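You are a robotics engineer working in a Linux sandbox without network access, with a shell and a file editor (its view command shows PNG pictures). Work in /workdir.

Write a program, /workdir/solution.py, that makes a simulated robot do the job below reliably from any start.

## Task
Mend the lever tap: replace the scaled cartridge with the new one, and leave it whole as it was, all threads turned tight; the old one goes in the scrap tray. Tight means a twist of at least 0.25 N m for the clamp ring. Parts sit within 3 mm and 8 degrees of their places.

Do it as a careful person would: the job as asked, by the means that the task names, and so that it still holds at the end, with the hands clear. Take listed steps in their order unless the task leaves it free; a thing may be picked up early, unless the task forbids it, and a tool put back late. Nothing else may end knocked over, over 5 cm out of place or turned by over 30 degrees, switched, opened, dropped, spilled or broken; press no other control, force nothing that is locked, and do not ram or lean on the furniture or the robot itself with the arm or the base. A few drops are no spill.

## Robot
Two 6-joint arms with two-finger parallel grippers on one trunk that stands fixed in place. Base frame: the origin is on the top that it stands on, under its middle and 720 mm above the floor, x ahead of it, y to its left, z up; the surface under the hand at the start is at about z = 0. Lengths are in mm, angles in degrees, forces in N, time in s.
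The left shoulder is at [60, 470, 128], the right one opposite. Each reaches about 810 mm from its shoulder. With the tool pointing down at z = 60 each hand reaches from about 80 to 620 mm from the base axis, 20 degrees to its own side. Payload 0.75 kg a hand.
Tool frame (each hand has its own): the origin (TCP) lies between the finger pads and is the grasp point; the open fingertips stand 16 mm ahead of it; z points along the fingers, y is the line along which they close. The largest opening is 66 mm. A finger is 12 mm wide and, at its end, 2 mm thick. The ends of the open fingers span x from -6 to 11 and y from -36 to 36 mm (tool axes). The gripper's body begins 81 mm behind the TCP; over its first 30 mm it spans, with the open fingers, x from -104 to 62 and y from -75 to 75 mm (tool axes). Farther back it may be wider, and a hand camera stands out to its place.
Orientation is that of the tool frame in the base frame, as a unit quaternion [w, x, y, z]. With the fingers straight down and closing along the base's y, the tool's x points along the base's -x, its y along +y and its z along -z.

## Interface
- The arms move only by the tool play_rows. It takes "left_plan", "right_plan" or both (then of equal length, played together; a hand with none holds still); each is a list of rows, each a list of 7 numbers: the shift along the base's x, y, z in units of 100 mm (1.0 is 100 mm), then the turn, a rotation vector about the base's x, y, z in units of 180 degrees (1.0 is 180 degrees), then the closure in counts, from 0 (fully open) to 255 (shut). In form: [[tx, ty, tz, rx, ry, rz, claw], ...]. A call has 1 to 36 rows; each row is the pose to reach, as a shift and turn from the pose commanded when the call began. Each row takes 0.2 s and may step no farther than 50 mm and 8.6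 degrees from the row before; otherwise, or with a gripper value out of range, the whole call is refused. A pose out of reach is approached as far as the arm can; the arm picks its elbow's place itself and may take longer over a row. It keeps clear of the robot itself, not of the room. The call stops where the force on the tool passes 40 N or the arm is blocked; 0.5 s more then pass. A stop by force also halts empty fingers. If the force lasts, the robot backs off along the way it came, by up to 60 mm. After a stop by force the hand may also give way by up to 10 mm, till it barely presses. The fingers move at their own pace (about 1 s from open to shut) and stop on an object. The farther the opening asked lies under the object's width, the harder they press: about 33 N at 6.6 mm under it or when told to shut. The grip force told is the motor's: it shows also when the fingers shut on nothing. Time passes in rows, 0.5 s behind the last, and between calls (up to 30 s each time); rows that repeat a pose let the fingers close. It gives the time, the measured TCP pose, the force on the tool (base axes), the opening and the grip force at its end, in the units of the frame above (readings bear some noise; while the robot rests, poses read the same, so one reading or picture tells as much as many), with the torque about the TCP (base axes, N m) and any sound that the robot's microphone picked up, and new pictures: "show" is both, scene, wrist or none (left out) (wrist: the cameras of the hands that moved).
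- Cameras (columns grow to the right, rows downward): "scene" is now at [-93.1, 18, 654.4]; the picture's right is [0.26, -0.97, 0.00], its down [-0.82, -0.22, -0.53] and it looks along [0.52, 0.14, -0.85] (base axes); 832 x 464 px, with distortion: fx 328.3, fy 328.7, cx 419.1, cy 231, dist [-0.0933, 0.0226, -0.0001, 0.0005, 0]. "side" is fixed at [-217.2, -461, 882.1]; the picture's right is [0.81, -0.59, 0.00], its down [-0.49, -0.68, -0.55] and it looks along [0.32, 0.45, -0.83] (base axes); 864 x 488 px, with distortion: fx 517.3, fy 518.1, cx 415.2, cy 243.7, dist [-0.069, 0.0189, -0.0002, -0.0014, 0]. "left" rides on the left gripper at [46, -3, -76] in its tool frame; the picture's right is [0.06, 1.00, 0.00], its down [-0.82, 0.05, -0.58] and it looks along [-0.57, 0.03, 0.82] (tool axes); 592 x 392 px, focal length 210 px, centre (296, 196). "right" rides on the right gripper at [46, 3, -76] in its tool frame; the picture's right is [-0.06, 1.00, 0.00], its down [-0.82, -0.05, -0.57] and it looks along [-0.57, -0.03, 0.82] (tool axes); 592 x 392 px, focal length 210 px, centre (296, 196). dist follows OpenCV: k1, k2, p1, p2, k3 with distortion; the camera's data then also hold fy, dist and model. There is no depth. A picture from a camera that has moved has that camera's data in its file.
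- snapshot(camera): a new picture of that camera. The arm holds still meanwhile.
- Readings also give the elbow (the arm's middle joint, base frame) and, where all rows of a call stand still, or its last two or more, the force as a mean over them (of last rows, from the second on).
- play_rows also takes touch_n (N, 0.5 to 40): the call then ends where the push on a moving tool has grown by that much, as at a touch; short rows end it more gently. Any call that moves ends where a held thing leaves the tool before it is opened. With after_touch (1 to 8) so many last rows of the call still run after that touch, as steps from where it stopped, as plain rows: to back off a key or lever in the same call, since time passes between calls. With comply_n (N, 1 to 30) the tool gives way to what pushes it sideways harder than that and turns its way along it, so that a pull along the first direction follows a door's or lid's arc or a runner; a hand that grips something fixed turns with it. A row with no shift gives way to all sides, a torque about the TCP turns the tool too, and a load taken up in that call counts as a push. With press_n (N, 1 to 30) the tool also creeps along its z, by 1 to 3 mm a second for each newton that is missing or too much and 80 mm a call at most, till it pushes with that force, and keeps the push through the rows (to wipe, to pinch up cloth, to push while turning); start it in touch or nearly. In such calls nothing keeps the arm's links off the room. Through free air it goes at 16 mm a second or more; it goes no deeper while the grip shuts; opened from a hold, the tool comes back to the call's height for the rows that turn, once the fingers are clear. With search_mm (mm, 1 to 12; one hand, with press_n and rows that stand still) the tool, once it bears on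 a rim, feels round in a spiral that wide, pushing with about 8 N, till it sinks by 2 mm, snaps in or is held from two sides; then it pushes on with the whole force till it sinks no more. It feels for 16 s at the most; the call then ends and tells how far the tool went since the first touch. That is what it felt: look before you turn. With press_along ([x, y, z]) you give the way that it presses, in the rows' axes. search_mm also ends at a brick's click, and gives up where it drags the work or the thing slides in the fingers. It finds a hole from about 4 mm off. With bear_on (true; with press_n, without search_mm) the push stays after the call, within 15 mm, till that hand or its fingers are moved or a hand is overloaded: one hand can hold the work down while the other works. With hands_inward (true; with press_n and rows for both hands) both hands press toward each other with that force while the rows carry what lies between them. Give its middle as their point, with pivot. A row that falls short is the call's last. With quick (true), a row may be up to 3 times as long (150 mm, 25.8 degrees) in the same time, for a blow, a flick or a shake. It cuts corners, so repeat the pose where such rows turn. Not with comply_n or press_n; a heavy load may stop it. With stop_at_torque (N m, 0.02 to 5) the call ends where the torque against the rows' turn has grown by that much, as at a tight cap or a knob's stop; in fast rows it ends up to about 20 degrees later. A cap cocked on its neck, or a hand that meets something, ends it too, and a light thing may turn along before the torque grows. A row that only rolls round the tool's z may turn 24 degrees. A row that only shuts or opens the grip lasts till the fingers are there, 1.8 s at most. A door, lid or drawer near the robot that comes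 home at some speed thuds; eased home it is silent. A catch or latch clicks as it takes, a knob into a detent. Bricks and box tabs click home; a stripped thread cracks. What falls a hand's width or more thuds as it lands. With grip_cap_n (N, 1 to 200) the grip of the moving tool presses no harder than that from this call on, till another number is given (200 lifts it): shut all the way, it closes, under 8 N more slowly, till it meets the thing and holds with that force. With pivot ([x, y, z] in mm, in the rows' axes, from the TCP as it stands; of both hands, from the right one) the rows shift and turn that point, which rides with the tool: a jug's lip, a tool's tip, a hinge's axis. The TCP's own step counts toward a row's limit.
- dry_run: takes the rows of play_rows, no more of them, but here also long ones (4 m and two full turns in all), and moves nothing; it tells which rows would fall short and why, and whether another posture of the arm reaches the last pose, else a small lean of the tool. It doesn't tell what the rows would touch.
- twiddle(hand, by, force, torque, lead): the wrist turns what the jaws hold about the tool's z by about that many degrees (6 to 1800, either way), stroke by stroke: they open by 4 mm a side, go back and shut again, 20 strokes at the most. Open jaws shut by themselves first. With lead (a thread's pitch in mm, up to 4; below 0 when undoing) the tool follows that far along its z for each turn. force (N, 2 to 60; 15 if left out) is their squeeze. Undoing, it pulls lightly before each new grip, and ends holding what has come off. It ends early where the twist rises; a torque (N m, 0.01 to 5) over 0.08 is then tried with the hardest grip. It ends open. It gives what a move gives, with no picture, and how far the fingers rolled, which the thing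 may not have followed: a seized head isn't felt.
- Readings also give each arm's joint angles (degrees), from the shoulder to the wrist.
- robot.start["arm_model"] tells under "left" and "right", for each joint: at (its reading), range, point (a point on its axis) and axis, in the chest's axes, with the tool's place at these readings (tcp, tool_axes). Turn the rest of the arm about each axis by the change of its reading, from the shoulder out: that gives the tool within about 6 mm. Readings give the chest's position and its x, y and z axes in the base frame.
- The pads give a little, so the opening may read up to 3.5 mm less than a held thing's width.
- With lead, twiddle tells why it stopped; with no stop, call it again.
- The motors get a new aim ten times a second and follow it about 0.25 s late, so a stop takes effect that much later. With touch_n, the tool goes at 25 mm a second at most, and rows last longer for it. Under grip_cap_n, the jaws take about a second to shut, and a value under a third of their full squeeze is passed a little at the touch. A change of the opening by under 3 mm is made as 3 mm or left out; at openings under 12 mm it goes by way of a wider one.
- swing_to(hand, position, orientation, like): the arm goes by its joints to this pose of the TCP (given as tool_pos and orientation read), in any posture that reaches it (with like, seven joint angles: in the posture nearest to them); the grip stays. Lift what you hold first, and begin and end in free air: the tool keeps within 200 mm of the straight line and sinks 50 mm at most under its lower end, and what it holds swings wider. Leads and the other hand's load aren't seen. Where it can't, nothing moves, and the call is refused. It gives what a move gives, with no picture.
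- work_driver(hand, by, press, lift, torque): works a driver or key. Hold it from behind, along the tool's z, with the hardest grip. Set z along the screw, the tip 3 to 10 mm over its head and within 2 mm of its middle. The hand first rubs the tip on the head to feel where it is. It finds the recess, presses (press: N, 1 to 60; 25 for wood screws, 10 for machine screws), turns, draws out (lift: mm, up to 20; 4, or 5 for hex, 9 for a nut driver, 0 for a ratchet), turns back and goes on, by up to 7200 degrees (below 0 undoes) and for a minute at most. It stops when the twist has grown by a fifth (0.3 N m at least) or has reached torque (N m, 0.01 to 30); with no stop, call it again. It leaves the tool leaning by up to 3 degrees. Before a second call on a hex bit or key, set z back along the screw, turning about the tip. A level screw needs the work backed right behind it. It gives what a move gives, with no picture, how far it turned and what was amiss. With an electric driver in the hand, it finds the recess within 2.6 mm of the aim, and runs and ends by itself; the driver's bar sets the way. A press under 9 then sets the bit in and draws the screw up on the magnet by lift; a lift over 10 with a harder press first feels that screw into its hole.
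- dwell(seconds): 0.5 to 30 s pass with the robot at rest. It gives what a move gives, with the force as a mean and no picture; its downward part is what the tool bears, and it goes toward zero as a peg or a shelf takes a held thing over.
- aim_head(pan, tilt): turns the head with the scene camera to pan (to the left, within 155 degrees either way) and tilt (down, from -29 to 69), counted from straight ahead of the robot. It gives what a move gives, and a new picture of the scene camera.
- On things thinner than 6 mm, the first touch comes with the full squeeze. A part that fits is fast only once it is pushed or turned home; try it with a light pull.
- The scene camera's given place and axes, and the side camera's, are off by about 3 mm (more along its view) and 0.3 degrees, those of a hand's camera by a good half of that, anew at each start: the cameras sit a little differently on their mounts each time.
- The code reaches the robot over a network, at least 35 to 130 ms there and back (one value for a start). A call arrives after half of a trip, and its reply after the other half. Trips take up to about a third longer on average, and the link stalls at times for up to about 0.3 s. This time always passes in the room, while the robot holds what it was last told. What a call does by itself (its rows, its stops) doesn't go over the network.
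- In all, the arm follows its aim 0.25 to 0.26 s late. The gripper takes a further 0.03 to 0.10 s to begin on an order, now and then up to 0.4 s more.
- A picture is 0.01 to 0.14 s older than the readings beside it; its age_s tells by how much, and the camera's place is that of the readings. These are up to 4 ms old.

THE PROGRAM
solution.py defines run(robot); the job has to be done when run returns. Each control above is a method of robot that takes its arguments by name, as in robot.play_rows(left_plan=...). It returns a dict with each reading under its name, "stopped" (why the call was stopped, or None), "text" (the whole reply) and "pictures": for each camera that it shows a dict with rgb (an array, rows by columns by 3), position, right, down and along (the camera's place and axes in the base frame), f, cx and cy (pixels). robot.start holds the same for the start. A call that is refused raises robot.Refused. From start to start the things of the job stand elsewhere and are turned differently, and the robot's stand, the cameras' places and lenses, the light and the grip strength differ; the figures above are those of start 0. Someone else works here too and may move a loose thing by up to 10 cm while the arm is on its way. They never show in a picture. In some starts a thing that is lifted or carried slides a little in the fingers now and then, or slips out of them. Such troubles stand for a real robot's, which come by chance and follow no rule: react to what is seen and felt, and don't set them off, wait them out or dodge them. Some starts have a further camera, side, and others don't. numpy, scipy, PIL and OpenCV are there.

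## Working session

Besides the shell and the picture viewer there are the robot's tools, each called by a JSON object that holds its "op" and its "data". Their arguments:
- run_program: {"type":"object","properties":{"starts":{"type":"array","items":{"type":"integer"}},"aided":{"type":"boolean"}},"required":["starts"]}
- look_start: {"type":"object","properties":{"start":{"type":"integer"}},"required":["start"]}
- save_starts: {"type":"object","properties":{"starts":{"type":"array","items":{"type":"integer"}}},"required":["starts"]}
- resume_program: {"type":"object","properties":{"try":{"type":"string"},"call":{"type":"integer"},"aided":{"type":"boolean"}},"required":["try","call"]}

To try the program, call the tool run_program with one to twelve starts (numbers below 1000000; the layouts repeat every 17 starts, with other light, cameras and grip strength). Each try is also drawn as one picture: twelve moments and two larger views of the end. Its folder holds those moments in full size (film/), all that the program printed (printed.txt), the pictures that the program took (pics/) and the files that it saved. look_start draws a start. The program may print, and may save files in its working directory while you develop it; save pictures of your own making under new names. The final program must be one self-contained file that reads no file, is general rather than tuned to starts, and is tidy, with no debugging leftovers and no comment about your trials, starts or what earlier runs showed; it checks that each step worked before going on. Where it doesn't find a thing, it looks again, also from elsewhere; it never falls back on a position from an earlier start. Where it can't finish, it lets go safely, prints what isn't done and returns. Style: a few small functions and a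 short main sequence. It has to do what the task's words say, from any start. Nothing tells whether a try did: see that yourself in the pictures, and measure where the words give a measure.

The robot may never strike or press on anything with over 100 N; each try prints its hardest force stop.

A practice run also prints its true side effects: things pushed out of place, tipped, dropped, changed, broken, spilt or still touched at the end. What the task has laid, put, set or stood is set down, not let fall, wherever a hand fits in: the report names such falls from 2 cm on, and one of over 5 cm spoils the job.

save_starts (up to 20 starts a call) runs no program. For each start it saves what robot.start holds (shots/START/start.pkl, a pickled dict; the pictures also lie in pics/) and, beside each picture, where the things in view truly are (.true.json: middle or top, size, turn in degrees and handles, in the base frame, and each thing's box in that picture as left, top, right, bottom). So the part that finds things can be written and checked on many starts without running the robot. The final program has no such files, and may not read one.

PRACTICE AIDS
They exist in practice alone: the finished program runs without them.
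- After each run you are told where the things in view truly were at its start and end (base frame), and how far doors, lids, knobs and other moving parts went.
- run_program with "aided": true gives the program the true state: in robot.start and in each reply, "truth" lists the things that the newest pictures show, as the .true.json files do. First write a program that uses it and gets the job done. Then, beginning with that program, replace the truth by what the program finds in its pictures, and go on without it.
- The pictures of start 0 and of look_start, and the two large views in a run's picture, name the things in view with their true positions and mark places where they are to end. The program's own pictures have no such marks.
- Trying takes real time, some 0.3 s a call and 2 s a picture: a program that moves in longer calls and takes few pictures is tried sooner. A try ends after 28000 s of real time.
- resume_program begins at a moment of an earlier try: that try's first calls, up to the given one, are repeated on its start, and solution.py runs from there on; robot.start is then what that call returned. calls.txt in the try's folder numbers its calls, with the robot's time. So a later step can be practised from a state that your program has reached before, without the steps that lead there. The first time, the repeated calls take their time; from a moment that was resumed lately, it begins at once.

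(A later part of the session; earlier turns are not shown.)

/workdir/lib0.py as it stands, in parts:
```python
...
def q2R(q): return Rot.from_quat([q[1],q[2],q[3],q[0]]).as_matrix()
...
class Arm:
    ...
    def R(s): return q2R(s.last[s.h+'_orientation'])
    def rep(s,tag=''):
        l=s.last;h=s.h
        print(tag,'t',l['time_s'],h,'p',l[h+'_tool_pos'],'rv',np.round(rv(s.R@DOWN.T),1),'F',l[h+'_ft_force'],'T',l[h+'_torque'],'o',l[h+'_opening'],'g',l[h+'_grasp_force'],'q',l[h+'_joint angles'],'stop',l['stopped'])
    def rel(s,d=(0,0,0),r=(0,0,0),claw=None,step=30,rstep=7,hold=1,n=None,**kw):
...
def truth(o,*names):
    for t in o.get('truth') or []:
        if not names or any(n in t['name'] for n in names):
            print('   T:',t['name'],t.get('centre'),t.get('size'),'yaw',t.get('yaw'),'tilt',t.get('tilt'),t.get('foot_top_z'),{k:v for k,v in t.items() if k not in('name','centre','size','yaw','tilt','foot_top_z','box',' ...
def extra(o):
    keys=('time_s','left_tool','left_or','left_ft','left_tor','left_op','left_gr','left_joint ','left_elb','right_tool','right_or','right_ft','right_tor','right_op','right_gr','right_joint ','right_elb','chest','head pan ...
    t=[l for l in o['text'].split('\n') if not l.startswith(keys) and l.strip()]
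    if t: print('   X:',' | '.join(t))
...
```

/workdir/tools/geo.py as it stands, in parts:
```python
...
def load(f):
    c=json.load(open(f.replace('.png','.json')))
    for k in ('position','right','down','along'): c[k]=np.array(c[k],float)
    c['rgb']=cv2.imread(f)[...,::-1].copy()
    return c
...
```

View /workdir/tmp/a.png

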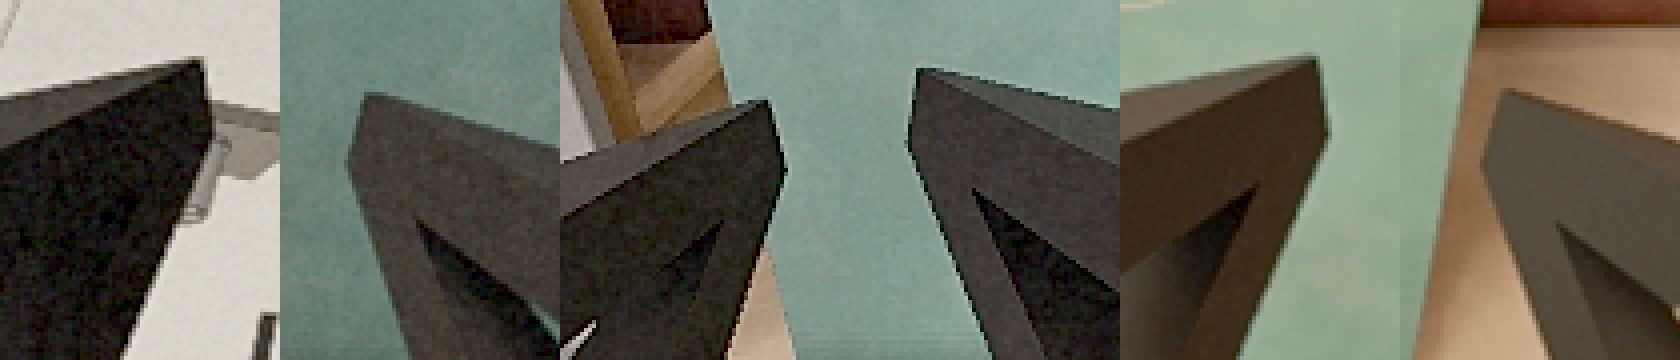

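```bash
cd /workdir; cat > tools/fing.py <<'E'
import pickle,cv2,numpy as np,sys
sys.path.insert(0,'.')
from lib0 import *
from scipy.ndimage import map_coordinates,gaussian_filter
np.set_printoptions(precision=2,suppress=True,linewidth=160)
# rough polylines in px: outer flank far point, tip corner A, tip corner B, inner flank far point
init={'left':[[(195,150),(225,144.5),(228,161),(213,196)],[(400,163),(366,153),(361,170),(376,205)]],
      'right':[[(195,163),(226,154),(231,172),(217,206)],[(400,156),(364,147),(362,165),(378,200)]]}
out={}
for h in ('left','right'):
  for s in range(17):
    d=pickle.load(open(f'shots/{s}/start.pkl','rb'));c=d['pictures'][h];R=q2R(d[h+'_orientation'])
    g=gaussian_filter(np.log(c['rgb'].astype(float).mean(2)+30),.7)
    res=[]
    for side,pl in zip((-1,1),init[h]):
        pl=np.array(pl,float)
        for T in (7,2.5,1.5):
            lines=[]
            for a,b in zip(pl[:-1],pl[1:]):
                u=(b-a)/np.linalg.norm(b-a);n=np.array([u[1],-u[0]])*-side
                P=a+np.linspace(.2,.8,14)[:,None]*(b-a);t=np.arange(-T,T+.01,.1);S=P[:,None]+t[:,None]*n
                v=np.gradient(map_coordinates(g,[S[...,1],S[...,0]],order=3),axis=1)
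                E=P+t[v.argmax(1)][:,None]*n
                vx,vy,x0,y0=cv2.fitLine(E.astype('f4'),cv2.DIST_L1,0,.01,.01)[:,0];lines.append(np.cross([x0,y0,1],[x0+vx,y0+vy,1]))
            X=lambda a,b:(lambda z:z[:2]/z[2])(np.cross(a,b))
            foot=lambda l,p:p-l[:2]*(l[:2]@p+l[2])/(l[:2]@l[:2])
            pl=np.array([foot(lines[0],pl[0]),X(lines[0],lines[1]),X(lines[1],lines[2]),foot(lines[2],pl[3])])
        o=R.T@(c['position']-d[h+'_tool_pos']);D=(np.c_[(pl-[295.5,195.5])/c['f'],np.ones(4)]@np.array([c['right'],c['down'],c['along']]))@R
        Y=o+D*((side*33-o[1])/D[:,1:2]);res.append(Y[:,[0,2]].ravel())
    out.setdefault(h,[]).append(res)
  a=np.array(out[h]);print(h);print(np.median(a,0));print(np.median(a,0).mean(0),np.std(a,0).mean(0))
E
python3 tools/fing.py
```

```text
left
[[ 18.04 -12.95   8.9   16.75  -1.57  17.05  -4.83  -6.54]
 [ 18.48 -14.53   8.62  15.85  -1.18  15.46  -4.42  -7.59]]
[ 18.26 -13.74   8.76  16.3   -1.38  16.25  -4.63  -7.07] [ 1.35  1.11  2.3   4.41  4.29 12.93  2.35  2.04]
right
[[ 17.33 -10.59   8.75  16.21  -1.3   16.33  -5.35  -5.82]
 [ 19.11 -15.58   9.51  15.56  -0.48  16.    -4.17  -8.1 ]]
[ 18.22 -13.08   9.13  15.88  -0.89  16.16  -4.76  -6.96] [0.99 0.72 2.05 3.32 2.09 3.24 2.05 2.21]
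```

```bash
cd /workdir; cat > core.py <<'E'
import cv2
import numpy as np
from scipy.ndimage import gaussian_filter1d, map_coordinates
from scipy.spatial.transform import Rotation

UP = np.array([0.0, 0.0, 1.0])
DOWN = np.diag([-1.0, 1.0, -1.0])


# ---------------------------------------------------------------- geometry

def turn(rotvec):
    return Rotation.from_rotvec(rotvec, degrees=True).as_matrix()


def rotvec(matrix):
    return Rotation.from_matrix(matrix).as_rotvec(degrees=True)


def upright(yaw):
    """The tool's axes with the fingers straight down, turned by yaw."""
    return turn(yaw * UP) @ DOWN


def yaw_of(axes):
    return np.degrees(np.arctan2(-axes[0, 1], axes[1, 1]))


def wrap(angle, period=360.0):
    return (angle + period / 2) % period - period / 2


def heading(angle):
    angle = np.radians(angle)
    return np.stack([np.cos(angle), np.sin(angle), 0 * angle], -1)


class Pose:
    """A place and its axes (columns)."""

    def __init__(self, at, axes=np.eye(3)):
        self.at, self.axes = np.array(at, float), np.array(axes, float)

    def __matmul__(self, other):
        if isinstance(other, Pose):
            return Pose(self @ other.at, self.axes @ other.axes)
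        return np.asarray(other, float) @ self.axes.T + self.at

    def inverse(self):
        return Pose(-self.axes.T @ self.at, self.axes.T)

    def moved(self, step):
        """Shifted by step[:3] and turned about its own place by step[3:]."""
        return Pose(self.at + step[:3], turn(step[3:]) @ self.axes if len(step) > 3 else self.axes)

    def to(self, other):
        return np.r_[other.at - self.at, rotvec(other.axes @ self.axes.T)]


class Chain:
    """Kinematics of one arm's six moving joints."""
    MOVING = [0, 1, 3, 4, 5, 6]

    def __init__(self, model, chest):
        self.home, self.limits, axes, points = (
            np.array(model[key], float)[self.MOVING] for key in ("at", "range", "axis", "point"))
        self.axes = axes / np.linalg.norm(axes, axis=1, keepdims=True)
        self.points = points + chest
        self.tool = Pose(np.add(model["tcp"], chest), turn(rotvec(np.transpose(model["tool_axes"]))))

    def forward(self, joints):
        """The tool's pose and its Jacobian (mm and degrees per degree)."""
        link, axes, points = Pose([0, 0, 0]), [], []
        for axis, point, bend in zip(self.axes, self.points, turn(self.axes * (joints - self.home)[:, None])):
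            axes.append(link.axes @ axis)
            points.append(link @ point)
            link = link @ Pose(point - bend @ point, bend)
        tool = link @ self.tool
        return tool, np.c_[np.radians(np.cross(axes, tool.at - points)), axes].T

    def solve(self, goal, joints):
        """The joint angles for a pose, from a guess nearby; None if there are none."""
        for _ in range(40):
            tool, jacobian = self.forward(joints)
            miss = tool.to(goal)
            if np.abs(miss).max() < 0.01:
                return joints
            step = np.linalg.lstsq(jacobian, miss, rcond=1e-4)[0]
            joints = joints + step / max(1.0, np.abs(step).max() / 25)
        return None


# ---------------------------------------------------------------- pictures

class View:
    """A picture with its lens and the pose of its camera."""

    def __init__(self, picture):
        self.rgb = np.asarray(picture["rgb"], np.float32)
        axes = np.transpose([picture["right"], picture["down"], picture["along"]])
        self.pose = Pose(picture["position"], turn(rotvec(axes)))
        self.focal = np.array([picture["f"], picture.get("fy", picture["f"])])
        self.centre = np.array([picture["cx"], picture["cy"]]) - 0.5
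        self.dist = np.array(picture.get("dist", np.zeros(5)), float)

    def project(self, points, pose=None):
        local = (pose or self.pose).inverse() @ points
        x, y = np.moveaxis(local[..., :2] / np.maximum(local[..., 2:], 1.0), -1, 0)
        k1, k2, p1, p2, k3 = self.dist
        r2 = x * x + y * y
        radial = 1 + r2 * (k1 + r2 * (k2 + r2 * k3))
        bent = np.stack([x * radial + 2 * p1 * x * y + p2 * (r2 + 2 * x * x),
                         y * radial + 2 * p2 * x * y + p1 * (r2 + 2 * y * y)], -1)
        return bent * self.focal + self.centre

    def colours(self, pixels):
        """The colours at a 2-D array of pixel places; black outside the picture."""
        return cv2.remap(self.rgb, pixels.astype(np.float32), None, cv2.INTER_CUBIC)

    def inside(self, pixels, margin=2):
        return ((pixels > margin) & (pixels < np.array(self.rgb.shape[1::-1]) - 1 - margin)).all(-1)
E
cat > tools/feat.py <<'E'
import pickle,cv2,numpy as np,sys
I=[]
for run,k in (('008_start3',28),('008_start6',5)):
    log=pickle.load(open(f'runs/{run}/log.pkl','rb'))
    im=log[k][2]['pictures']['right']['rgb'][10:190,210:390].astype('f4')
    f=im[...,1]-im[...,0];n=f/(im.sum(2)+40)
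    g=lambda a:np.dstack([np.clip(a,0,255)]*3)
    I.append(np.hstack([cv2.resize(a,None,fx=2.6,fy=2.6,interpolation=cv2.INTER_NEAREST) for a in (im,g(128+3*f),g(128+900*n))]))
cv2.imwrite('tmp/a.png',np.vstack(I)[...,::-1])
E
python3 tools/feat.py
```

```text
[ WARN:0@0.182] global loadsave.cpp:1063 imwrite_ Unsupported depth image for selected encoder is fallbacked to CV_8U.
```

View /workdir/tmp/a.png

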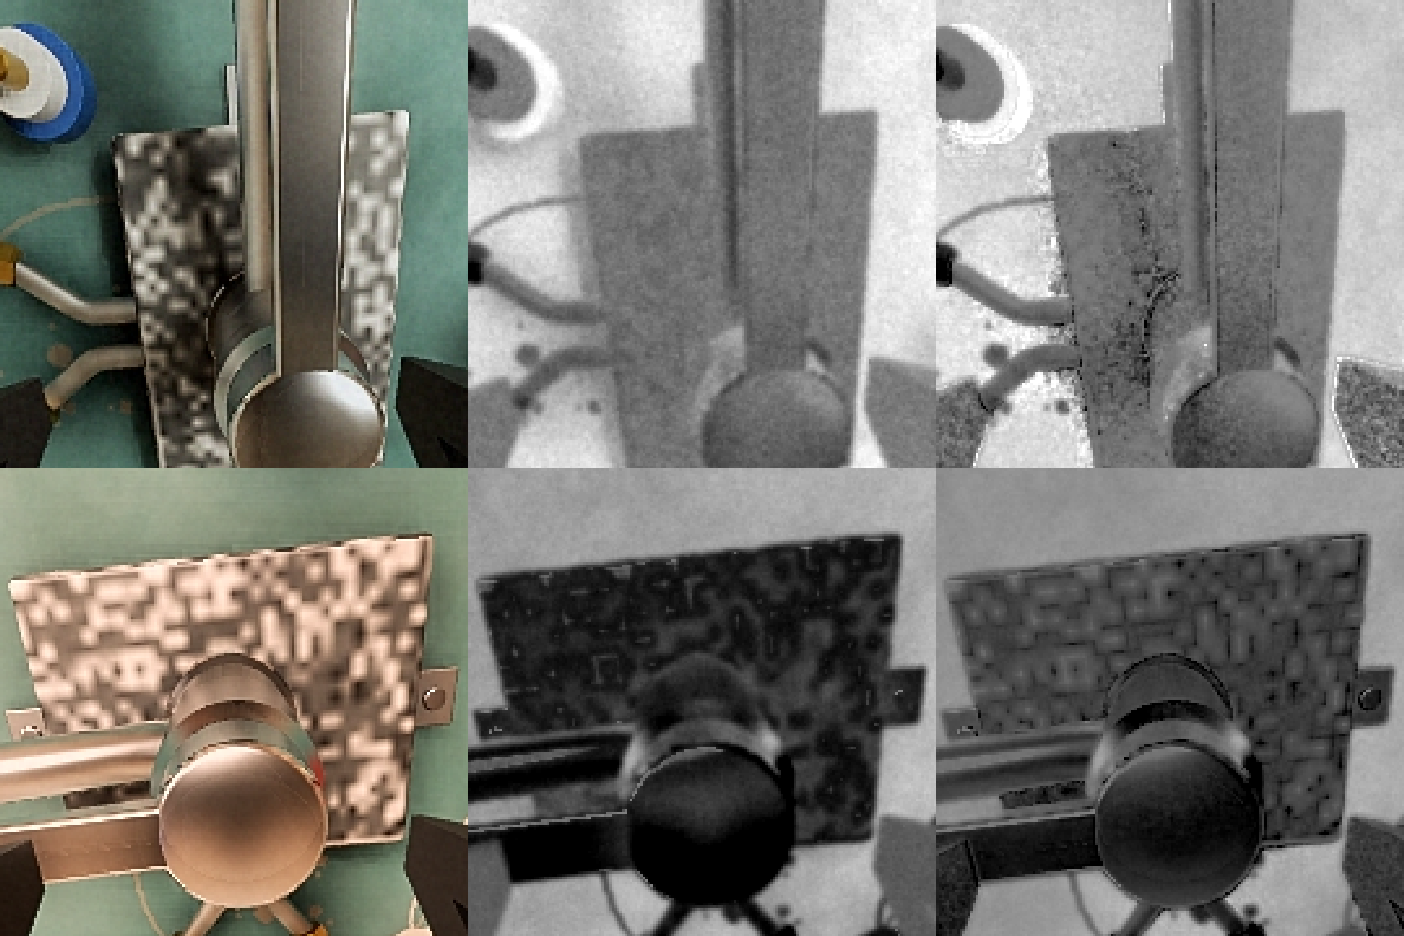

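```bash
cd /workdir; cat >> core.py <<'E'


# A cue says how the colour changes across an edge, going outward: weights of
# red, green and blue, scaled so that 1 is a faint edge. ANY takes every change.
ONTO_TABLE = np.array([-1.0, 1.0, 0.0]) / 4
OFF_DARK = np.array([1.0, 1.0, 1.0]) / 20
OFF_BRASS = np.array([-1.0, 0.0, 1.0]) / 5
OFF_BLUE = np.array([0.0, 1.0, -1.0]) / 4
OFF_RED = np.array([-1.0, 1.0, 0.0]) / 12
ANY = None
STEP = 0.25


def line(a, b, count):
    return np.linspace(a, b, count)


def arc(radius, height, start=0.0, end=360.0, count=40):
    """Points on a level circle, anticlockwise seen from above."""
    return radius * heading(start + (np.arange(count) + 0.5) * (end - start) / count) + height * UP


def edge_strength(view, pixels, normals, cue, reach):
    """How much each place across an outline looks like the cue's edge, per pixel."""
    across = np.arange(-reach, reach + STEP / 2, STEP)
    colours = view.colours(pixels[:, None] + across[:, None] * normals[:, None])
    slope = gaussian_filter1d(colours, 0.6 / STEP, axis=1, order=1) / STEP
    strength = np.linalg.norm(slope, axis=2) / 12 if cue is None else np.maximum(slope @ cue, 0)
    return strength * view.inside(pixels)[:, None]


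def measure(model, x, spread, reach):
    """Edge strengths across a model's outlines, and how each parameter shifts those."""
    strokes = model(x)
    normals = []
    for _, pixels, _ in strokes:
        along = np.gradient(pixels, axis=0)
        normals.append(along[:, ::-1] * [-1, 1] / (np.linalg.norm(along, axis=1, keepdims=True) + 1e-9))
    strength = np.vstack([edge_strength(view, pixels, normal, cue, reach)
                          for (view, pixels, cue), normal in zip(strokes, normals)])
    flat = lambda found: np.vstack([pixels for _, pixels, _ in found])
    shifts = [((flat(model(x + 0.01 * step)) - flat(strokes)) * np.vstack(normals)).sum(1) * 100
              for step in np.diag(spread)]
    return strength, np.transpose(shifts)


def best_guess(strength, shifts, reach):
    """The parameters (in spreads) that lay the outlines on most edges, by a narrowing search."""
    random = np.random.default_rng(0)
    rows = np.arange(len(strength))
    soft = strength ** 2 / (1 + strength ** 2)
    guesses, width = np.zeros((1, shifts.shape[1])), 1.0
    sway = np.sqrt((shifts ** 2).sum(1).mean())
    for _ in range(7):
        blurred = gaussian_filter1d(soft, max(0.5, 0.2 * width * sway) / STEP, axis=1, mode="constant")
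        guesses = np.repeat(guesses, 1500 // len(guesses), axis=0)
        guesses = guesses + width * random.normal(size=guesses.shape)
        places = np.clip((guesses @ shifts.T + reach) / STEP + 0.5, 0, soft.shape[1] - 1).astype(int)
        score = blurred[rows, places].mean(1) * np.exp(-0.01 * (guesses ** 2).sum(1))
        guesses, width = guesses[np.argsort(-score)[:15]], width * 0.55
    return guesses[0]


def fit(model, spread, reach=0.0):
    """Fit a model's outlines to the edges in its pictures.

    model(x) lists strokes (view, pixels, cue), each running anticlockwise round its thing;
    x is near zero, within about spread. With a reach (pixels) a wide search comes first.
    Gives x and the share of the outline that lies on an edge.
    """
    spread = np.array(spread, float)
    x = np.zeros(len(spread))
    if reach:
        x = best_guess(*measure(model, x, spread, reach), reach)
    for window in (2.0, 1.0):
        strength, shifts = measure(model, x * spread, spread, 5.0)
        across, rows, step = np.arange(-5.0, 5.1, STEP), np.arange(len(strength)), np.zeros(len(x))
        peaks = np.zeros_like(strength)
        peaks[:, 1:-1] = (strength[:, 1:-1] >= strength[:, :-2]) & (strength[:, 1:-1] > strength[:, 2:])
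        peaks *= strength ** 2 / (1 + strength ** 2)
        for _ in range(8):
            near = peaks * np.exp(-0.5 * ((across - (shifts @ step)[:, None]) / window) ** 2)
            pick = np.clip(near.argmax(1), 1, len(across) - 2)
            low, top, high = (strength[rows, pick + k] for k in (-1, 0, 1))
            found = across[pick] + STEP * np.clip(0.5 * (high - low) / (2 * top - low - high + 1e-9), -1, 1)
            miss = found - shifts @ step
            weight = near[rows, pick] / (1 + (miss / (0.5 * window)) ** 2) / 0.6 ** 2
            step = np.linalg.solve(shifts.T * weight @ shifts + np.eye(len(x)), shifts.T * weight @ found - x)
        x = x + step
    return x * spread, float(np.mean((np.abs(miss) < 1.0) & (top > 0.7)))
E
cat > tools/t_cal.py <<'E'
import sys;sys.path.insert(0,'/workdir')
from core import *
import pickle,time
np.set_printoptions(precision=2,suppress=True,linewidth=160)
def readpose(o,h):
    w,x,y,z=o[h+'_orientation'];return Pose(o[h+'_tool_pos'],Rotation.from_quat([x,y,z,w]).as_matrix())
def plate(grow=0):
    a,b=60+grow,80+grow
    return [line([a,-72,22],[a,-18,22],12),line([a,18,22],[a,72,22],12),line([52,b,22],[14,b,22],9),line([-14,b,22],[-52,b,22],9),
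            line([-a,72,22],[-a,-72,22],28),line([-52,-b,22],[-14,-b,22],9),line([14,-b,22],[52,-b,22],9)]
FING=np.array([[18.2,1,-13.3],[9,1,16.],[-1.1,1,16.1],[-4.7,1,-7]])
def fingers(op):
    o=[]
    for s in (1,-1):
        c=FING*[1,s*op/2,1]
        for a,b,t0,t1 in ((c[0],c[1],.5,.93),(c[1],c[2],.15,.85),(c[2],c[3],.08,.6)):
            o.append(line(a+t0*(b-a),a+t1*(b-a),10)[::s])
    return o
if __name__=='__main__':
  for run in ('008_start3','008_start6'):
    log=pickle.load(open(f'runs/{run}/log.pkl','rb'));B=pickle.load(open(f'tmp/ba3_{run}.pkl','rb'))
    V=[o for n,k,o in log[1:] if 'right' in (o.get('pictures') or {})]
    E=[];M=[];t=time.time()
    for o,p,r in zip(V,B['P'],B['R']):
        v=View(o['pictures']['right']);T=readpose(o,'right');cam=T.inverse()@v.pose
        m,sc=fit(lambda x:[(v,v.project(s,cam.moved(x)),OFF_DARK) for s in fingers(o['right_opening'])],[2,2,2],8);M.append(np.r_[m,sc])
        f=lambda x:T.moved(x[:6])@cam
        x,sc=fit(lambda x:[(v,v.project(s+[173,-20,0],f(x)),ONTO_TABLE) for s in plate()],[6,6,4,3,3,3],30)
        e=f(x)@cam.inverse();tr=Pose(p,r)@cam.inverse();E.append(np.r_[tr.to(e),sc])
    E=np.array(E);print(time.time()-t,'mount',np.mean(M,0),np.std(M,0))
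    for k in range(4): print(E[k*11:k*11+11].mean(0),E[k*11:k*11+11].std(0))
    # mount from yaw dependence
    D=B['D'];A=np.vstack([np.c_[np.eye(2),(readpose(o,'right').axes)[:2,:2]] for o in V]);print('mount by yaw',np.linalg.lstsq(A,D[:,:2].ravel(),rcond=None)[0][2:])
E
python3 tools/t_cal.py
```

```text
1.8626837730407715 mount [ 1.53  0.47 -2.63  0.94] [0.21 0.33 0.13 0.06]
[ 1.13  0.17  0.49 -0.21  0.2   0.05  0.76] [0.68 1.58 0.29 0.47 0.23 0.06 0.06]
[ 1.22 -1.27  0.33  0.22  0.3   0.03  0.75] [1.4  3.65 0.37 1.05 0.45 0.07 0.07]
[-0.57  0.17  0.28 -0.15 -0.18  0.03  0.77] [0.5  0.82 0.32 0.25 0.15 0.08 0.08]
[-2.18 -0.72 -0.01  0.11 -0.71  0.07  0.67] [1.94 4.08 1.3  1.23 0.71 0.25 0.08]
mount by yaw [1.9  0.82]
1.8955953121185303 mount [-1.35  0.15  1.6   0.92] [0.38 0.36 0.55 0.06]
[ 0.47  1.69  1.97 -0.56  0.02  0.    0.76] [0.81 0.93 0.41 0.27 0.26 0.03 0.06]
[ 0.38  0.61  1.8  -0.26 -0.   -0.06  0.76] [1.31 2.24 0.22 0.65 0.43 0.06 0.08]
[-0.49  0.85  1.86 -0.34 -0.22 -0.04  0.78] [0.66 0.49 0.28 0.13 0.2  0.06 0.07]
[-1.04  0.49  1.71 -0.2  -0.4  -0.07  0.68] [0.6  0.75 0.39 0.22 0.18 0.06 0.07]
mount by yaw [-1.31  0.42]
```

```bash
cd /workdir; cat > tools/profile.py <<'E'
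import sys;sys.path.insert(0,'/workdir')
from core import *
def profile(views,axis,rs,zs,a0=0,a1=360):
    out=np.zeros((len(zs),len(rs)));cnt=np.zeros_like(out)
    A=heading(np.linspace(a0,a1,48,endpoint=False));T=np.cross(UP,A)
    for v in views:
        g=cv2.GaussianBlur(v.rgb,(0,0),.6);gx=cv2.Sobel(g,cv2.CV_32F,1,0,ksize=1)/2;gy=cv2.Sobel(g,cv2.CV_32F,0,1,ksize=1)/2
        P=np.array([axis[0],axis[1],0])+rs[None,:,None,None]*A+zs[:,None,None,None]*UP
        uv=v.project(P);t=v.project(P+.1*T)-uv;t/=np.linalg.norm(t,axis=-1,keepdims=True)
        m=uv.reshape(len(zs),-1,2).astype('f4');t=t.reshape(len(zs),-1,2)
        s=np.linalg.norm(-cv2.remap(gx,m,None,cv2.INTER_CUBIC)*t[...,1:]+cv2.remap(gy,m,None,cv2.INTER_CUBIC)*t[...,:1],axis=-1)/14
        ok=v.inside(m)
        out+=(s*s/(1+s*s)*ok).reshape(len(zs),len(rs),-1).sum(2);cnt+=ok.reshape(len(zs),len(rs),-1).sum(2)
    return out/np.maximum(cnt,1)
def show(o,rs,zs,k=3):
    from scipy.ndimage import maximum_filter
    im=cv2.applyColorMap((255*(o-o.min())/(o.max()-o.min())).astype('uint8')[::-1],cv2.COLORMAP_INFERNO)
    im=cv2.resize(im,None,fx=k,fy=k,interpolation=cv2.INTER_NEAREST)
    for z in range(int(np.ceil(zs[0]/10)*10),int(zs[-1])+1,10): cv2.putText(im,f'-{z}',(0,int((zs[-1]-z)/(zs[1]-zs[0])*k)+4),0,.4,(255,255,255),1)
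    for r in range(5,int(rs[-1]),5): cv2.putText(im,f'|{r}',(int((r-rs[0])/(rs[1]-rs[0])*k),10),0,.4,(255,255,255),1)
    pk=np.argwhere((maximum_filter(o,(9,5))==o)&(o>o.min()+.45*(o.max()-o.min())))
    print([(round(float(rs[j]),2),round(float(zs[i]),2),round(float(o[i,j]),2)) for i,j in sorted(pk,key=lambda p:-o[p[0],p[1]])[:12]])
    return im
if __name__=='__main__':
    import pickle
    I=[]
    for run in ('008_start3','008_start6'):
        log=pickle.load(open(f'runs/{run}/log.pkl','rb'));B=pickle.load(open(f'tmp/ba3_{run}.pkl','rb'))
        V=[View(o['pictures']['right']) for n,k,o in log[1:] if 'right' in (o.get('pictures') or {})]
        for v,p,r in zip(V,B['P'],B['R']): v.pose=Pose(p,r)
        rs=np.arange(2,32,.25);zs=np.arange(95,160,.25);I.append(show(profile(V,(173,-20),rs,zs),rs,zs))
    cv2.imwrite('tmp/a.png',np.hstack(I))
E
mv tools/profile.py tools/prof.py; time python3 tools/prof.py
```

```text
[(19.25, 150.0, 0.72), (26.5, 136.0, 0.47), (24.5, 117.75, 0.42), (30.25, 129.25, 0.41), (31.5, 125.75, 0.4), (25.5, 125.0, 0.4), (30.5, 121.75, 0.38)]
[(19.5, 147.5, 0.82), (21.0, 145.5, 0.72), (26.5, 133.0, 0.51), (24.75, 117.5, 0.48), (29.25, 128.5, 0.46), (31.0, 125.5, 0.46)]
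real	0m31.594s
user	0m33.412s
sys	0m1.001s
```

View /workdir/tmp/a.png

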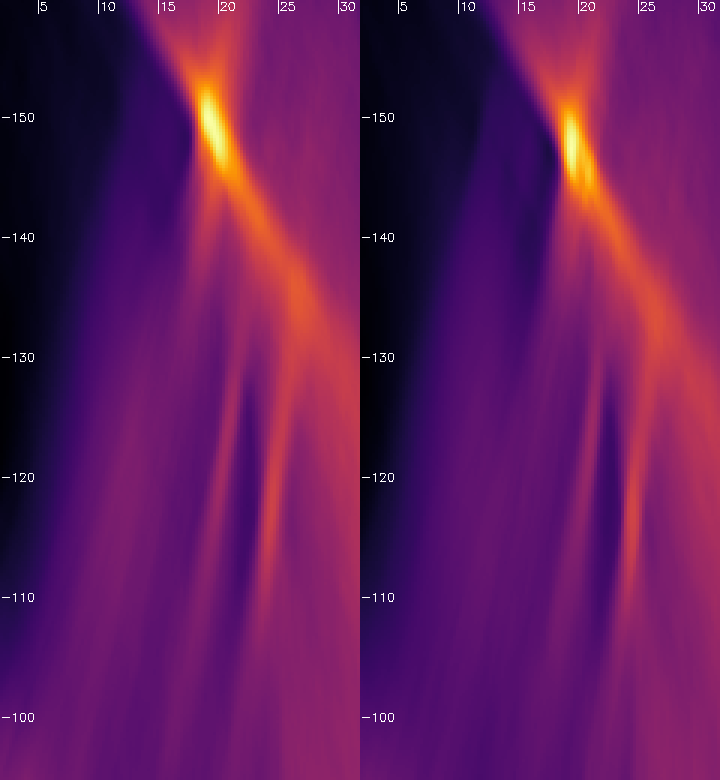

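```bash
cd /workdir; cat > arm.py <<'E'
from core import *

FULL_OPENING = 66.0
# One finger's tip as the hand's camera sees it, in tool axes (y: which side).
FINGER = np.array([[18.2, 1, -13.3], [9.0, 1, 16.0], [-1.1, 1, 16.1], [-4.7, 1, -7.0]])
DEAD_BAND = np.array([0.12, 0.5, 0.25, 0.07, 0.07, 0.2])   # degrees that a joint lags by friction


class Rig:
    """The robot and its newest reply."""

    def __init__(self, robot):
        self.robot, self.reply = robot, robot.start

    def call(self, control, **arguments):
        self.reply = getattr(self.robot, control)(**arguments)
        return self.reply

    def look(self, camera):
        return View(self.robot.snapshot(camera=camera)["pictures"][camera])


class Arm:
    """One arm. Poses are true ones, as far as its calibration knows them."""

    def __init__(self, rig, side):
        self.rig, self.side = rig, side
        self.chain = Chain(rig.reply["arm_model"][side], np.array(rig.reply["chest position"]))
        self.offsets = np.zeros(6)      # true joint angles less the read ones
        self.mount = np.zeros(3)        # true place of the camera less the stated one, tool axes
        self.slack = np.zeros(6)        # where each joint stands in its dead band, -1 to 1
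        self.claw = 0.0

    def read(self, name):
        return np.array(self.rig.reply[f"{self.side}_{name}"], float)

    def read_pose(self):
        return Pose(self.read("tool_pos"), Rotation.from_quat(np.roll(self.read("orientation"), -1)).as_matrix())

    def joints(self):
        angles = self.read("joint angles")[Chain.MOVING]
        solved = self.chain.solve(self.read_pose(), angles)
        return angles if solved is None else solved

    def pose(self):
        return self.chain.forward(self.joints() + self.offsets)[0]

    def look(self):
        """A picture from the hand; view.tool and view.pose are the true poses."""
        view = self.rig.look(self.side)
        view.joints, view.stated, view.opening = self.joints(), view.pose, float(self.read("opening"))
        view.tool, view.pose = self.camera(view, self.offsets)
        return view

    def camera(self, view, offsets):
        tool = self.chain.forward(view.joints + offsets)[0]
        camera = tool @ self.chain.forward(view.joints)[0].inverse() @ view.stated
        return tool, camera.moved(tool.axes @ self.mount)

    def play(self, steps, **options):
        """Play rows given as shifts (mm) and turns (degrees) from the pose now commanded."""
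        rows = [[*map(float, np.r_[step[:3] / 100, step[3:] / 180]), float(self.claw)] for step in steps]
        return self.rig.call("play_rows", **{f"{self.side}_plan": rows}, **options)

    def follow(self, path, **options):
        """Pass through poses, one a row, leading each joint by its dead band."""
        joints = self.joints() + self.offsets
        start, slack, steps = self.chain.forward(joints)[0], self.slack, []
        for pose in path:
            ahead = self.chain.solve(pose, joints)
            if ahead is None:
                raise Trouble(f"the {self.side} hand cannot reach {pose.at.round()}")
            slack, joints = np.clip(slack + (ahead - joints) / 0.08, -1, 1), ahead
            steps.append(start.to(self.chain.forward(joints + (slack - self.slack) * DEAD_BAND)[0]))
        self.slack = slack
        return self.play(steps + steps[-1:], **options)

    def move(self, goal, pace=25.0, **options):
        """Go straight to a pose, at pace mm a row."""
        while True:
            start = self.pose()
            step = start.to(goal)
            count = int(max(np.linalg.norm(step[:3]) / pace, np.linalg.norm(step[3:]) / 6.5)) + 1
            reply = self.follow([start.moved(step * k / count) for k in range(1, min(count, 35) + 1)], **options)
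            if count <= 35 or reply["stopped"]:
                return reply

    def settle(self, goal, within=0.6, pace=25.0, tries=12):
        """Go to a pose and correct till the hand rests within so many mm of it."""
        for attempt in range(tries):
            miss = self.pose().to(goal)
            if max(np.hypot(*miss[:2]), abs(miss[2]) / 1.5, np.linalg.norm(miss[3:]) / 1.5) < within * (1 + 0.06 * attempt):
                return True
            if self.move(goal, pace)["stopped"]:
                return False
        return False

    def grip(self, opening, **options):
        self.claw = 255 * (1 - opening / FULL_OPENING)
        self.play(np.zeros((3, 6)), **options)
        return float(self.read("opening"))


class Trouble(Exception):
    """A step of the job did not work."""


def finger_edges(opening):
    edges = []
    for side in (1, -1):
        corners = FINGER * [1, side * opening / 2, 1]
        for a, b, share in zip(corners, corners[1:], ((0.5, 0.93), (0.15, 0.85), (0.08, 0.6))):
            edges.append(line(a + share[0] * (b - a), a + share[1] * (b - a), 10)[::side])
    return edges


def plate_edges(grow=0.0):
    """The top edges of the tap's plate, without the parts that hoses, lugs and spout hide."""
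    a, b, z = 60 + grow, 80 + grow, 22.0
    return [line([a, -72, z], [a, -18, z], 12), line([a, 18, z], [a, 72, z], 12),
            line([52, b, z], [14, b, z], 9), line([-14, b, z], [-52, b, z], 9),
            line([-a, 72, z], [-a, -72, z], 28),
            line([-52, -b, z], [-14, -b, z], 9), line([14, -b, z], [52, -b, z], 9)]


JOINT_SPREAD = np.array([0.8, 0.8, 1.2, 2.2, 2.2, 1.5])


def calibrate(arm, views, tap, top, tap_spread=2.0):
    def fingers(x):
        return [(view, view.project(view.tool @ edge, view.pose.moved(view.tool.axes @ x)), OFF_DARK)
                for view in views for edge in finger_edges(view.opening)]

    shift, share1 = fit(fingers, [1.5, 1.5, 2], 9)
    arm.mount = arm.mount + shift

    def scene(x, extra, base):
        x = x + base
        place, strokes = tap.moved(np.r_[x[6:8], 0, 0, 0, x[8]]), []
        for view in views:
            camera = arm.camera(view, arm.offsets + x[:6])[1]
            strokes += [(view, view.project(place @ edge, camera), ONTO_TABLE) for edge in plate_edges(x[9])]
            strokes += [(view, view.project(place @ edge, camera), cue) for edge, cue in extra]
        return strokes

    spread = np.r_[JOINT_SPREAD, tap_spread, tap_spread, 0.5, 0.4]
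    x, share = fit(lambda x: scene(x, [], 0), spread, 35)
    y, share2 = fit(lambda y: scene(y, top, x), spread)
    print('cal', arm.side, arm.mount.round(2), share1, x.round(2), share, y.round(2), share2)
    x = x + y
    arm.offsets = arm.offsets + x[:6]
    for view in views:
        view.tool, view.pose = arm.camera(view, arm.offsets)
    return tap.moved(np.r_[x[6:8], 0, 0, 0, x[8]])
E
cat > dev.py <<'E'
import pickle,numpy as np
np.set_printoptions(precision=2,suppress=True,linewidth=170)
from arm import *
class Log:
    def __init__(s,robot):
        s.r=robot;s.Refused=robot.Refused;s.start=robot.start;s.n=0;s.truth=robot.start.get('truth')
    def __getattr__(s,name):
        f=getattr(s.r,name)
        def g(**kw):
            o=f(**kw);s.n+=1
            if o.get('truth'): s.truth=o['truth']
            return o
        return g
KEYS=('time_s','left_','right_','left joints','right joints','chest','head pan')
def extra(o):
    t=[l for l in o['text'].split('\n') if not l.startswith(KEYS) and l.strip()]
    return ' | '.join(t)[:230]
def rep(a,tag='',ref=None):
    p=a.pose();at=p.at if ref is None else p.at-ref.at;y=yaw_of(p.axes)
    print(f"{tag} #{a.rig.robot.n} {a.side[0]} p",at.round(1),'tilt',rotvec(p.axes@upright(y).T)[:2].round(1),'yaw %.1f'%y,'F',a.read('ft_force'),'T',a.read('torque'),'o',a.read('opening'),'g',a.read('grasp_force'),extra(a.rig.reply))
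def truth(rig,*names,cam='scene'):
    if cam: rig.robot.snapshot(camera=cam)
    for t in rig.robot.truth or []:
        if any(n in t['name'] for n in names) and 'centre' in t: print('   T:',t['name'],t['centre'],'yaw',t['yaw'],'tilt',t['tilt'],t['foot_top_z'])
def save(name,rig,**kw):
    r=rig.robot;rig.robot=None
    pickle.dump(dict(rig=rig,n=r.n,**kw),open(f'/workdir/tmp/{name}.pkl','wb'));rig.robot=r
    print('saved',name,'at call',r.n)
def load(name,robot):
    d=pickle.load(open(f'/workdir/tmp/{name}.pkl','rb'));d['rig'].robot=Log(robot);d['rig'].robot.n=d['n'];return d
def at(tap,z,yaw,dx=0,dy=0): return Pose(tap@[dx,dy,z],upright(yaw))
E
cat > solution.py <<'E'
import sys
sys.path.insert(0,'/workdir')
from dev import *
def orbit(R,tap,z,name,yaws=(0,45,90,120)):
    V=[]
    for k,yaw in enumerate(yaws):
        for dz,d in ((0,0),(15,35)) if k%2 else ((15,35),(0,0)):
            R.settle(Pose(tap@[0,0,z+dz]-d*heading(yaw),upright(yaw)),3);V.append(R.look())
    pickle.dump((V,tap),open(f'/workdir/tmp/v_{name}.pkl','wb'))
def park(R,xy,yaw,z):
    p=R.pose();R.move(Pose([*xy,p.at[2]],upright(yaw)));R.settle(Pose([*xy,z+12],upright(yaw)),2)
    R.move(Pose([*xy,z-15],upright(yaw)),2,touch_n=6);rep(R,'down');R.grip(66);R.move(Pose([*xy,60],upright(yaw)),8)
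def run(robot):
    rig=Rig(Log(robot));L,R=Arm(rig,'left'),Arm(rig,'right')
    tap=Pose([[t['centre'] for t in robot.start['truth'] if 'dome' in t['name']][0][k]*(k<2) for k in range(3)])
    L.move(Pose([260,330,300],upright(0)))
    V=[]
    for z,yaw in ((225,0),(190,0),(190,45),(220,80)):
        R.settle(at(tap,z,yaw),3);V.append(R.look())
    tap=calibrate(R,V,tap,[(arc(19.4,148.5,-60,240),ANY)]);print(tap.at)
    R.settle(at(tap,180,90,0,-4),1.5);R.settle(at(tap,141,90,0,-4),pace=8);rep(R,'handle',tap)
    R.grip(0);rep(R,'grip',tap)
    R.move(at(tap,190,90,0,-4),3);rep(R,'up',tap)
    park(R,(0,-330),90,18);truth(rig,'handle')
    orbit(R,Pose([0,-326,0]),65,'handle_t',(90,60,30))
    R.move(Pose([50,-300,190],upright(90)))
    orbit(R,tap,162,'dome')
    R.settle(at(tap,162,90,0,-4),1.5);R.settle(at(tap,121.5,90,0,-4),pace=8);rep(R,'dome',tap)
    R.grip(0);rep(R,'grip',tap)
    R.move(at(tap,175,90,0,-4),3);rep(R,'up',tap)
    park(R,(100,-290),90,18);truth(rig,'dome')
    orbit(R,Pose([100,-286,0]),50,'dome_t',(90,60,30))
    R.move(Pose([100,-290,180],upright(90)))
    orbit(R,tap,162,'ring')
    R.settle(at(tap,162,0),1.5)
    save('s1',rig,L=L,R=R,tap=tap)
E
```

```text
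(no output)
```

{"op": "run_program", "data": {"starts": [6], "aided": true}}

```text
start 6: the program ran to its end; ended at 161 s after 149 calls; force stops 0; side effects: tap handle is still touched; picture: runs/012_start6/film.png
truly, at the start (base frame, mm): new cartridge middle [34.0, -182.0, 37.0], turned -104.0 degrees; dome cover middle [173.0, -20.0, 113.0], turned -90.0 degrees; tap handle middle [173.0, -57.0, 139.0], turned -90.0 degrees; tap scrap top [188.0, 240.0, 4.0], turned -90.0 degrees; lever tap leaflet middle [417.0, -98.0, 133.0], turned -96.0 degrees; scrap tray middle [188.0, 240.0, 14.0], turned -90.0 degrees
truly, at the end (base frame, mm): new cartridge middle [34.0, -182.0, 37.0], turned -104.0 degrees; clamp ring middle [173.0, -20.0, 106.0], turned -90.0 degrees; dome cover middle [100.0, -287.0, 10.0], turned -91.0 degrees; tap handle middle [-16.0, -342.0, 25.0], turned -105.0 degrees; scaled cartridge middle [173.0, -20.0, 104.0], turned -90.0 degrees; tap scrap top [188.0, 240.0, 4.0], turned -90.0 degrees; lever tap leaflet middle [417.0, -98.0, 133.0], turned -96.0 degrees; scrap tray middle [188.0, 240.0, 14.0], turned -90.0 degrees
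cal right [-1.54  0.24  1.54] 0.9666666666666667 [-0.02 -0.23 -0.87  1.46  0.9   1.78 -0.5  -1.09 -0.1   0.7 ] 0.7755681818181818 [-0.48 -0.03  0.55  0.64 -0.88 -0.19 -0.26  2.54 -0.25 -0.66] 0.794921875
[172.24 -18.55   0.  ]
handle #17 r p [ -0.1  -3.7 141.9] tilt [ 0.1 -0.1] yaw 90.1 F [0.1 1.4 2.4] T [-0.15 -0.02 -0.04] o 66.0 g 0.1 
grip #18 r p [  1.   -3.7 139.8] tilt [0. 0.] yaw 90.1 F [-0.3  3.   3.9] T [-0.19 -0.22 -0.08] o 40.3 g 33.4 
up #19 r p [  0.7  -5.5 184.9] tilt [-0.8  0.2] yaw 90.3 F [ 0.9 -0.2 -6. ] T [ 0.11 -0.08  0.06] o 37.4 g 30.9 heard: pop
down #22 r p [  -7.4 -326.7   35.3] tilt [0.7 1. ] yaw 86.7 F [-3.  -0.5 -3.3] T [-0.02 -0.32 -0.22] o 12.2 g 33.3 stopped in row 3 (right hand): the force on the tool changed by as much as was asked; the commanded pose now lies on the row's line, as far along as the tool got
   T: tap handle [-14.0, -339.0, 25.0] yaw -101.0 tilt 9 [0.0, 50.0]
dome #105 r p [ -0.4  -4.4 121.6] tilt [-0.3  0.1] yaw 90.0 F [-1.9 -4.6 -3.8] T [ 0.11 -0.03 -0.06] o 66.0 g 0.1 
grip #106 r p [  1.1  -3.6 121.6] tilt [0.1 0.1] yaw 90.0 F [-0.7 -1.4  0.8] T [ 0.04 -0.1   0.01] o 47.3 g 33.0 
up #107 r p [  0.5  -3.6 173. ] tilt [-0.3  0.2] yaw 90.1 F [ 0.1  0.4 -5.5] T [ 0.07 -0.07 -0.04] o 47.4 g 32.7 heard: pop
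down #110 r p [ 101.4 -289.8   18.2] tilt [-0.3 -0.5] yaw 89.2 F [-1.7 -1.1 -0.7] T [ 0.09 -0.06 -0.07] o 47.4 g 32.7 stopped in row 8 (right hand): the force on the tool changed by as much as was asked; the commanded pose now lies on the row's line, as far along as the tool got
   T: dome cover [100.0, -287.0, 10.0] yaw -91.0 tilt 0 [0.0, 19.0]
saved s1 at call 149
```

```bash
cd /workdir; python3 - <<'E'
import sys;sys.path.insert(0,'/workdir');sys.path.insert(0,'tools')
from prof import *
import pickle
I=[]
for n in ('dome','ring'):
    V,tap=pickle.load(open(f'tmp/v_{n}.pkl','rb'))
    rs=np.arange(2,28,.25);zs=np.arange(95,150,.25);I.append(show(profile(V,tap.at,rs,zs),rs,zs))
V,tap=pickle.load(open(f'tmp/v_dome_t.pkl','rb'))
rs=np.arange(2,28,.25);zs=np.arange(-10,45,.25);I.append(show(profile(V,(100,-287),rs,zs),rs,zs))
J=[cv2.resize(v.rgb[40:220,206:386],(330,330),interpolation=cv2.INTER_CUBIC)[...,::-1].clip(0,255).astype('uint8') for v in V[1:3]]
cv2.imwrite('tmp/a.png',np.hstack(I+[np.vstack(J)]))
E
```

```text
[(20.75, 125.25, 0.79), (4.75, 142.25, 0.78), (24.25, 119.25, 0.77), (12.0, 124.5, 0.64), (11.75, 122.0, 0.63), (2.0, 136.25, 0.59), (27.25, 113.75, 0.54), (3.25, 130.0, 0.53), (2.0, 132.5, 0.53), (5.5, 122.75, 0.51), (4.5, 132.25, 0.48), (5.0, 126.25, 0.45)]
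[(4.75, 142.25, 0.8), (12.0, 121.25, 0.72), (24.5, 106.5, 0.7), (21.0, 113.5, 0.64), (20.0, 116.5, 0.62), (19.25, 118.5, 0.62), (2.0, 136.5, 0.61), (5.25, 122.5, 0.56), (23.25, 110.75, 0.53), (14.0, 128.75, 0.52), (14.75, 127.5, 0.52), (19.5, 104.5, 0.51)]
[(12.0, 21.75, 0.74), (20.5, 22.75, 0.71), (24.0, 17.0, 0.49), (23.25, 0.5, 0.39), (23.75, 2.5, 0.39), (17.75, 10.75, 0.39), (27.0, 12.75, 0.36)]
```

View /workdir/tmp/a.png

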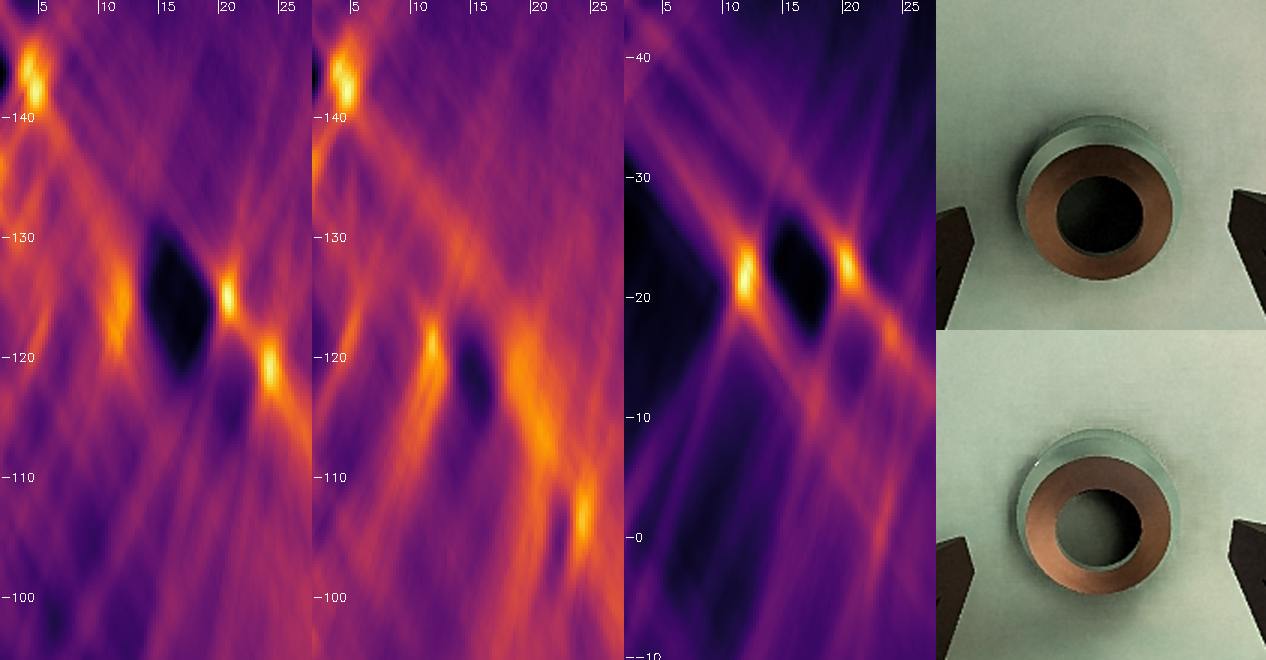

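```bash
cd /workdir; sed -i 's/a, b, z = 60 + grow, 80 + grow, 22.0/a, b, z = 60 + grow, 80 + grow, 19.5/; s/tap_spread, 0.5, 0.4\]/tap_spread, 0.5, 0.1]/' arm.py
python3 - <<'E'
s=open('/workdir/arm.py').read()
s=s.replace("""    x, share = fit(lambda x: scene(x, [], 0), spread, 35)
""","""    x, share = fit(lambda x: scene(x, [], 0), spread, 35)
    x = x + fit(lambda y: scene(y, top, x), spread / 3, 12)[0]
""")
open('/workdir/arm.py','w').write(s)
E
cat >> dev.py <<'E'
def orbit(R,tap,z,name,yaws=(0,45,90,120)):
    V=[]
    for k,yaw in enumerate(yaws):
        for dz,d in ((0,0),(15,35)) if k%2 else ((15,35),(0,0)):
            R.settle(Pose(tap@[0,0,z+dz]-d*heading(yaw),upright(yaw)),3);V.append(R.look())
    pickle.dump((V,tap),open(f'/workdir/tmp/v_{name}.pkl','wb'))
def park(R,xy,yaw,z):
    p=R.pose();R.move(Pose([*xy,p.at[2]],upright(yaw)));R.settle(Pose([*xy,z+12],upright(yaw)),2);R.look()
    R.move(Pose([*xy,z-15],upright(yaw)),2,touch_n=6);rep(R,'down');R.grip(66);R.move(Pose([*xy,z+45],upright(yaw)),8)
E
cat > solution.py <<'E'
import sys
sys.path.insert(0,'/workdir')
from dev import *
def run(robot):
    rig=Rig(Log(robot));L,R=Arm(rig,'left'),Arm(rig,'right')
    tap=Pose([[t['centre'] for t in robot.start['truth'] if 'dome' in t['name']][0][k]*(k<2) for k in range(3)])
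    L.move(Pose([260,330,300],upright(0)))
    V=[]
    for z,yaw in ((225,0),(190,0),(190,45),(220,80)):
        R.settle(at(tap,z,yaw),3);V.append(R.look())
    tap=calibrate(R,V,tap,[(arc(19.4,146,-60,240),ANY)]);print(tap.at)
    R.settle(at(tap,180,90,0,-4),1.5);R.settle(at(tap,141,90,0,-4),pace=8);rep(R,'handle',tap)
    R.grip(0);rep(R,'grip',tap);R.look()
    R.move(at(tap,190,90,0,-4),3);rep(R,'up',tap);truth(rig,'handle',cam='right')
    park(R,(-50,-240),90,18);truth(rig,'handle')
    orbit(R,Pose([-50,-236,0]),100,'handle_t',(90,60,30))
    R.move(Pose([50,-250,190],upright(90)))
    orbit(R,tap,162,'dome')
    R.settle(at(tap,162,90,0,-4),1.5);R.settle(at(tap,121,90,0,-4),pace=8);rep(R,'dome',tap)
    R.grip(0);rep(R,'grip',tap)
    R.move(at(tap,175,90,0,-4),3);rep(R,'up',tap)
    park(R,(100,-290),90,18);truth(rig,'dome')
    R.move(Pose([100,-290,180],upright(90)))
    orbit(R,tap,162,'ring')
    R.settle(at(tap,162,0),1.5)
    save('s1',rig,L=L,R=R,tap=tap)
    R.grip(54)
    z=120.5
    for k in range(8):
        R.settle(at(tap,z,0),.8,pace=6);rep(R,'at',tap)
        R.grip(0);rep(R,'grip',tap)
        p=R.pose()
        for yaw in (20,120):
            R.move(Pose(p.at,upright(yaw)));rep(R,'turn',tap)
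        z0=R.pose().at[2]
        R.move(R.pose().moved(4*UP),2);rep(R,'pull',tap);truth(rig,'ring',cam='right')
        if R.pose().at[2]>z0+3: break
        R.move(R.pose().moved(-2*UP),2)
        R.grip(54)
E
```

```text
(no output)
```

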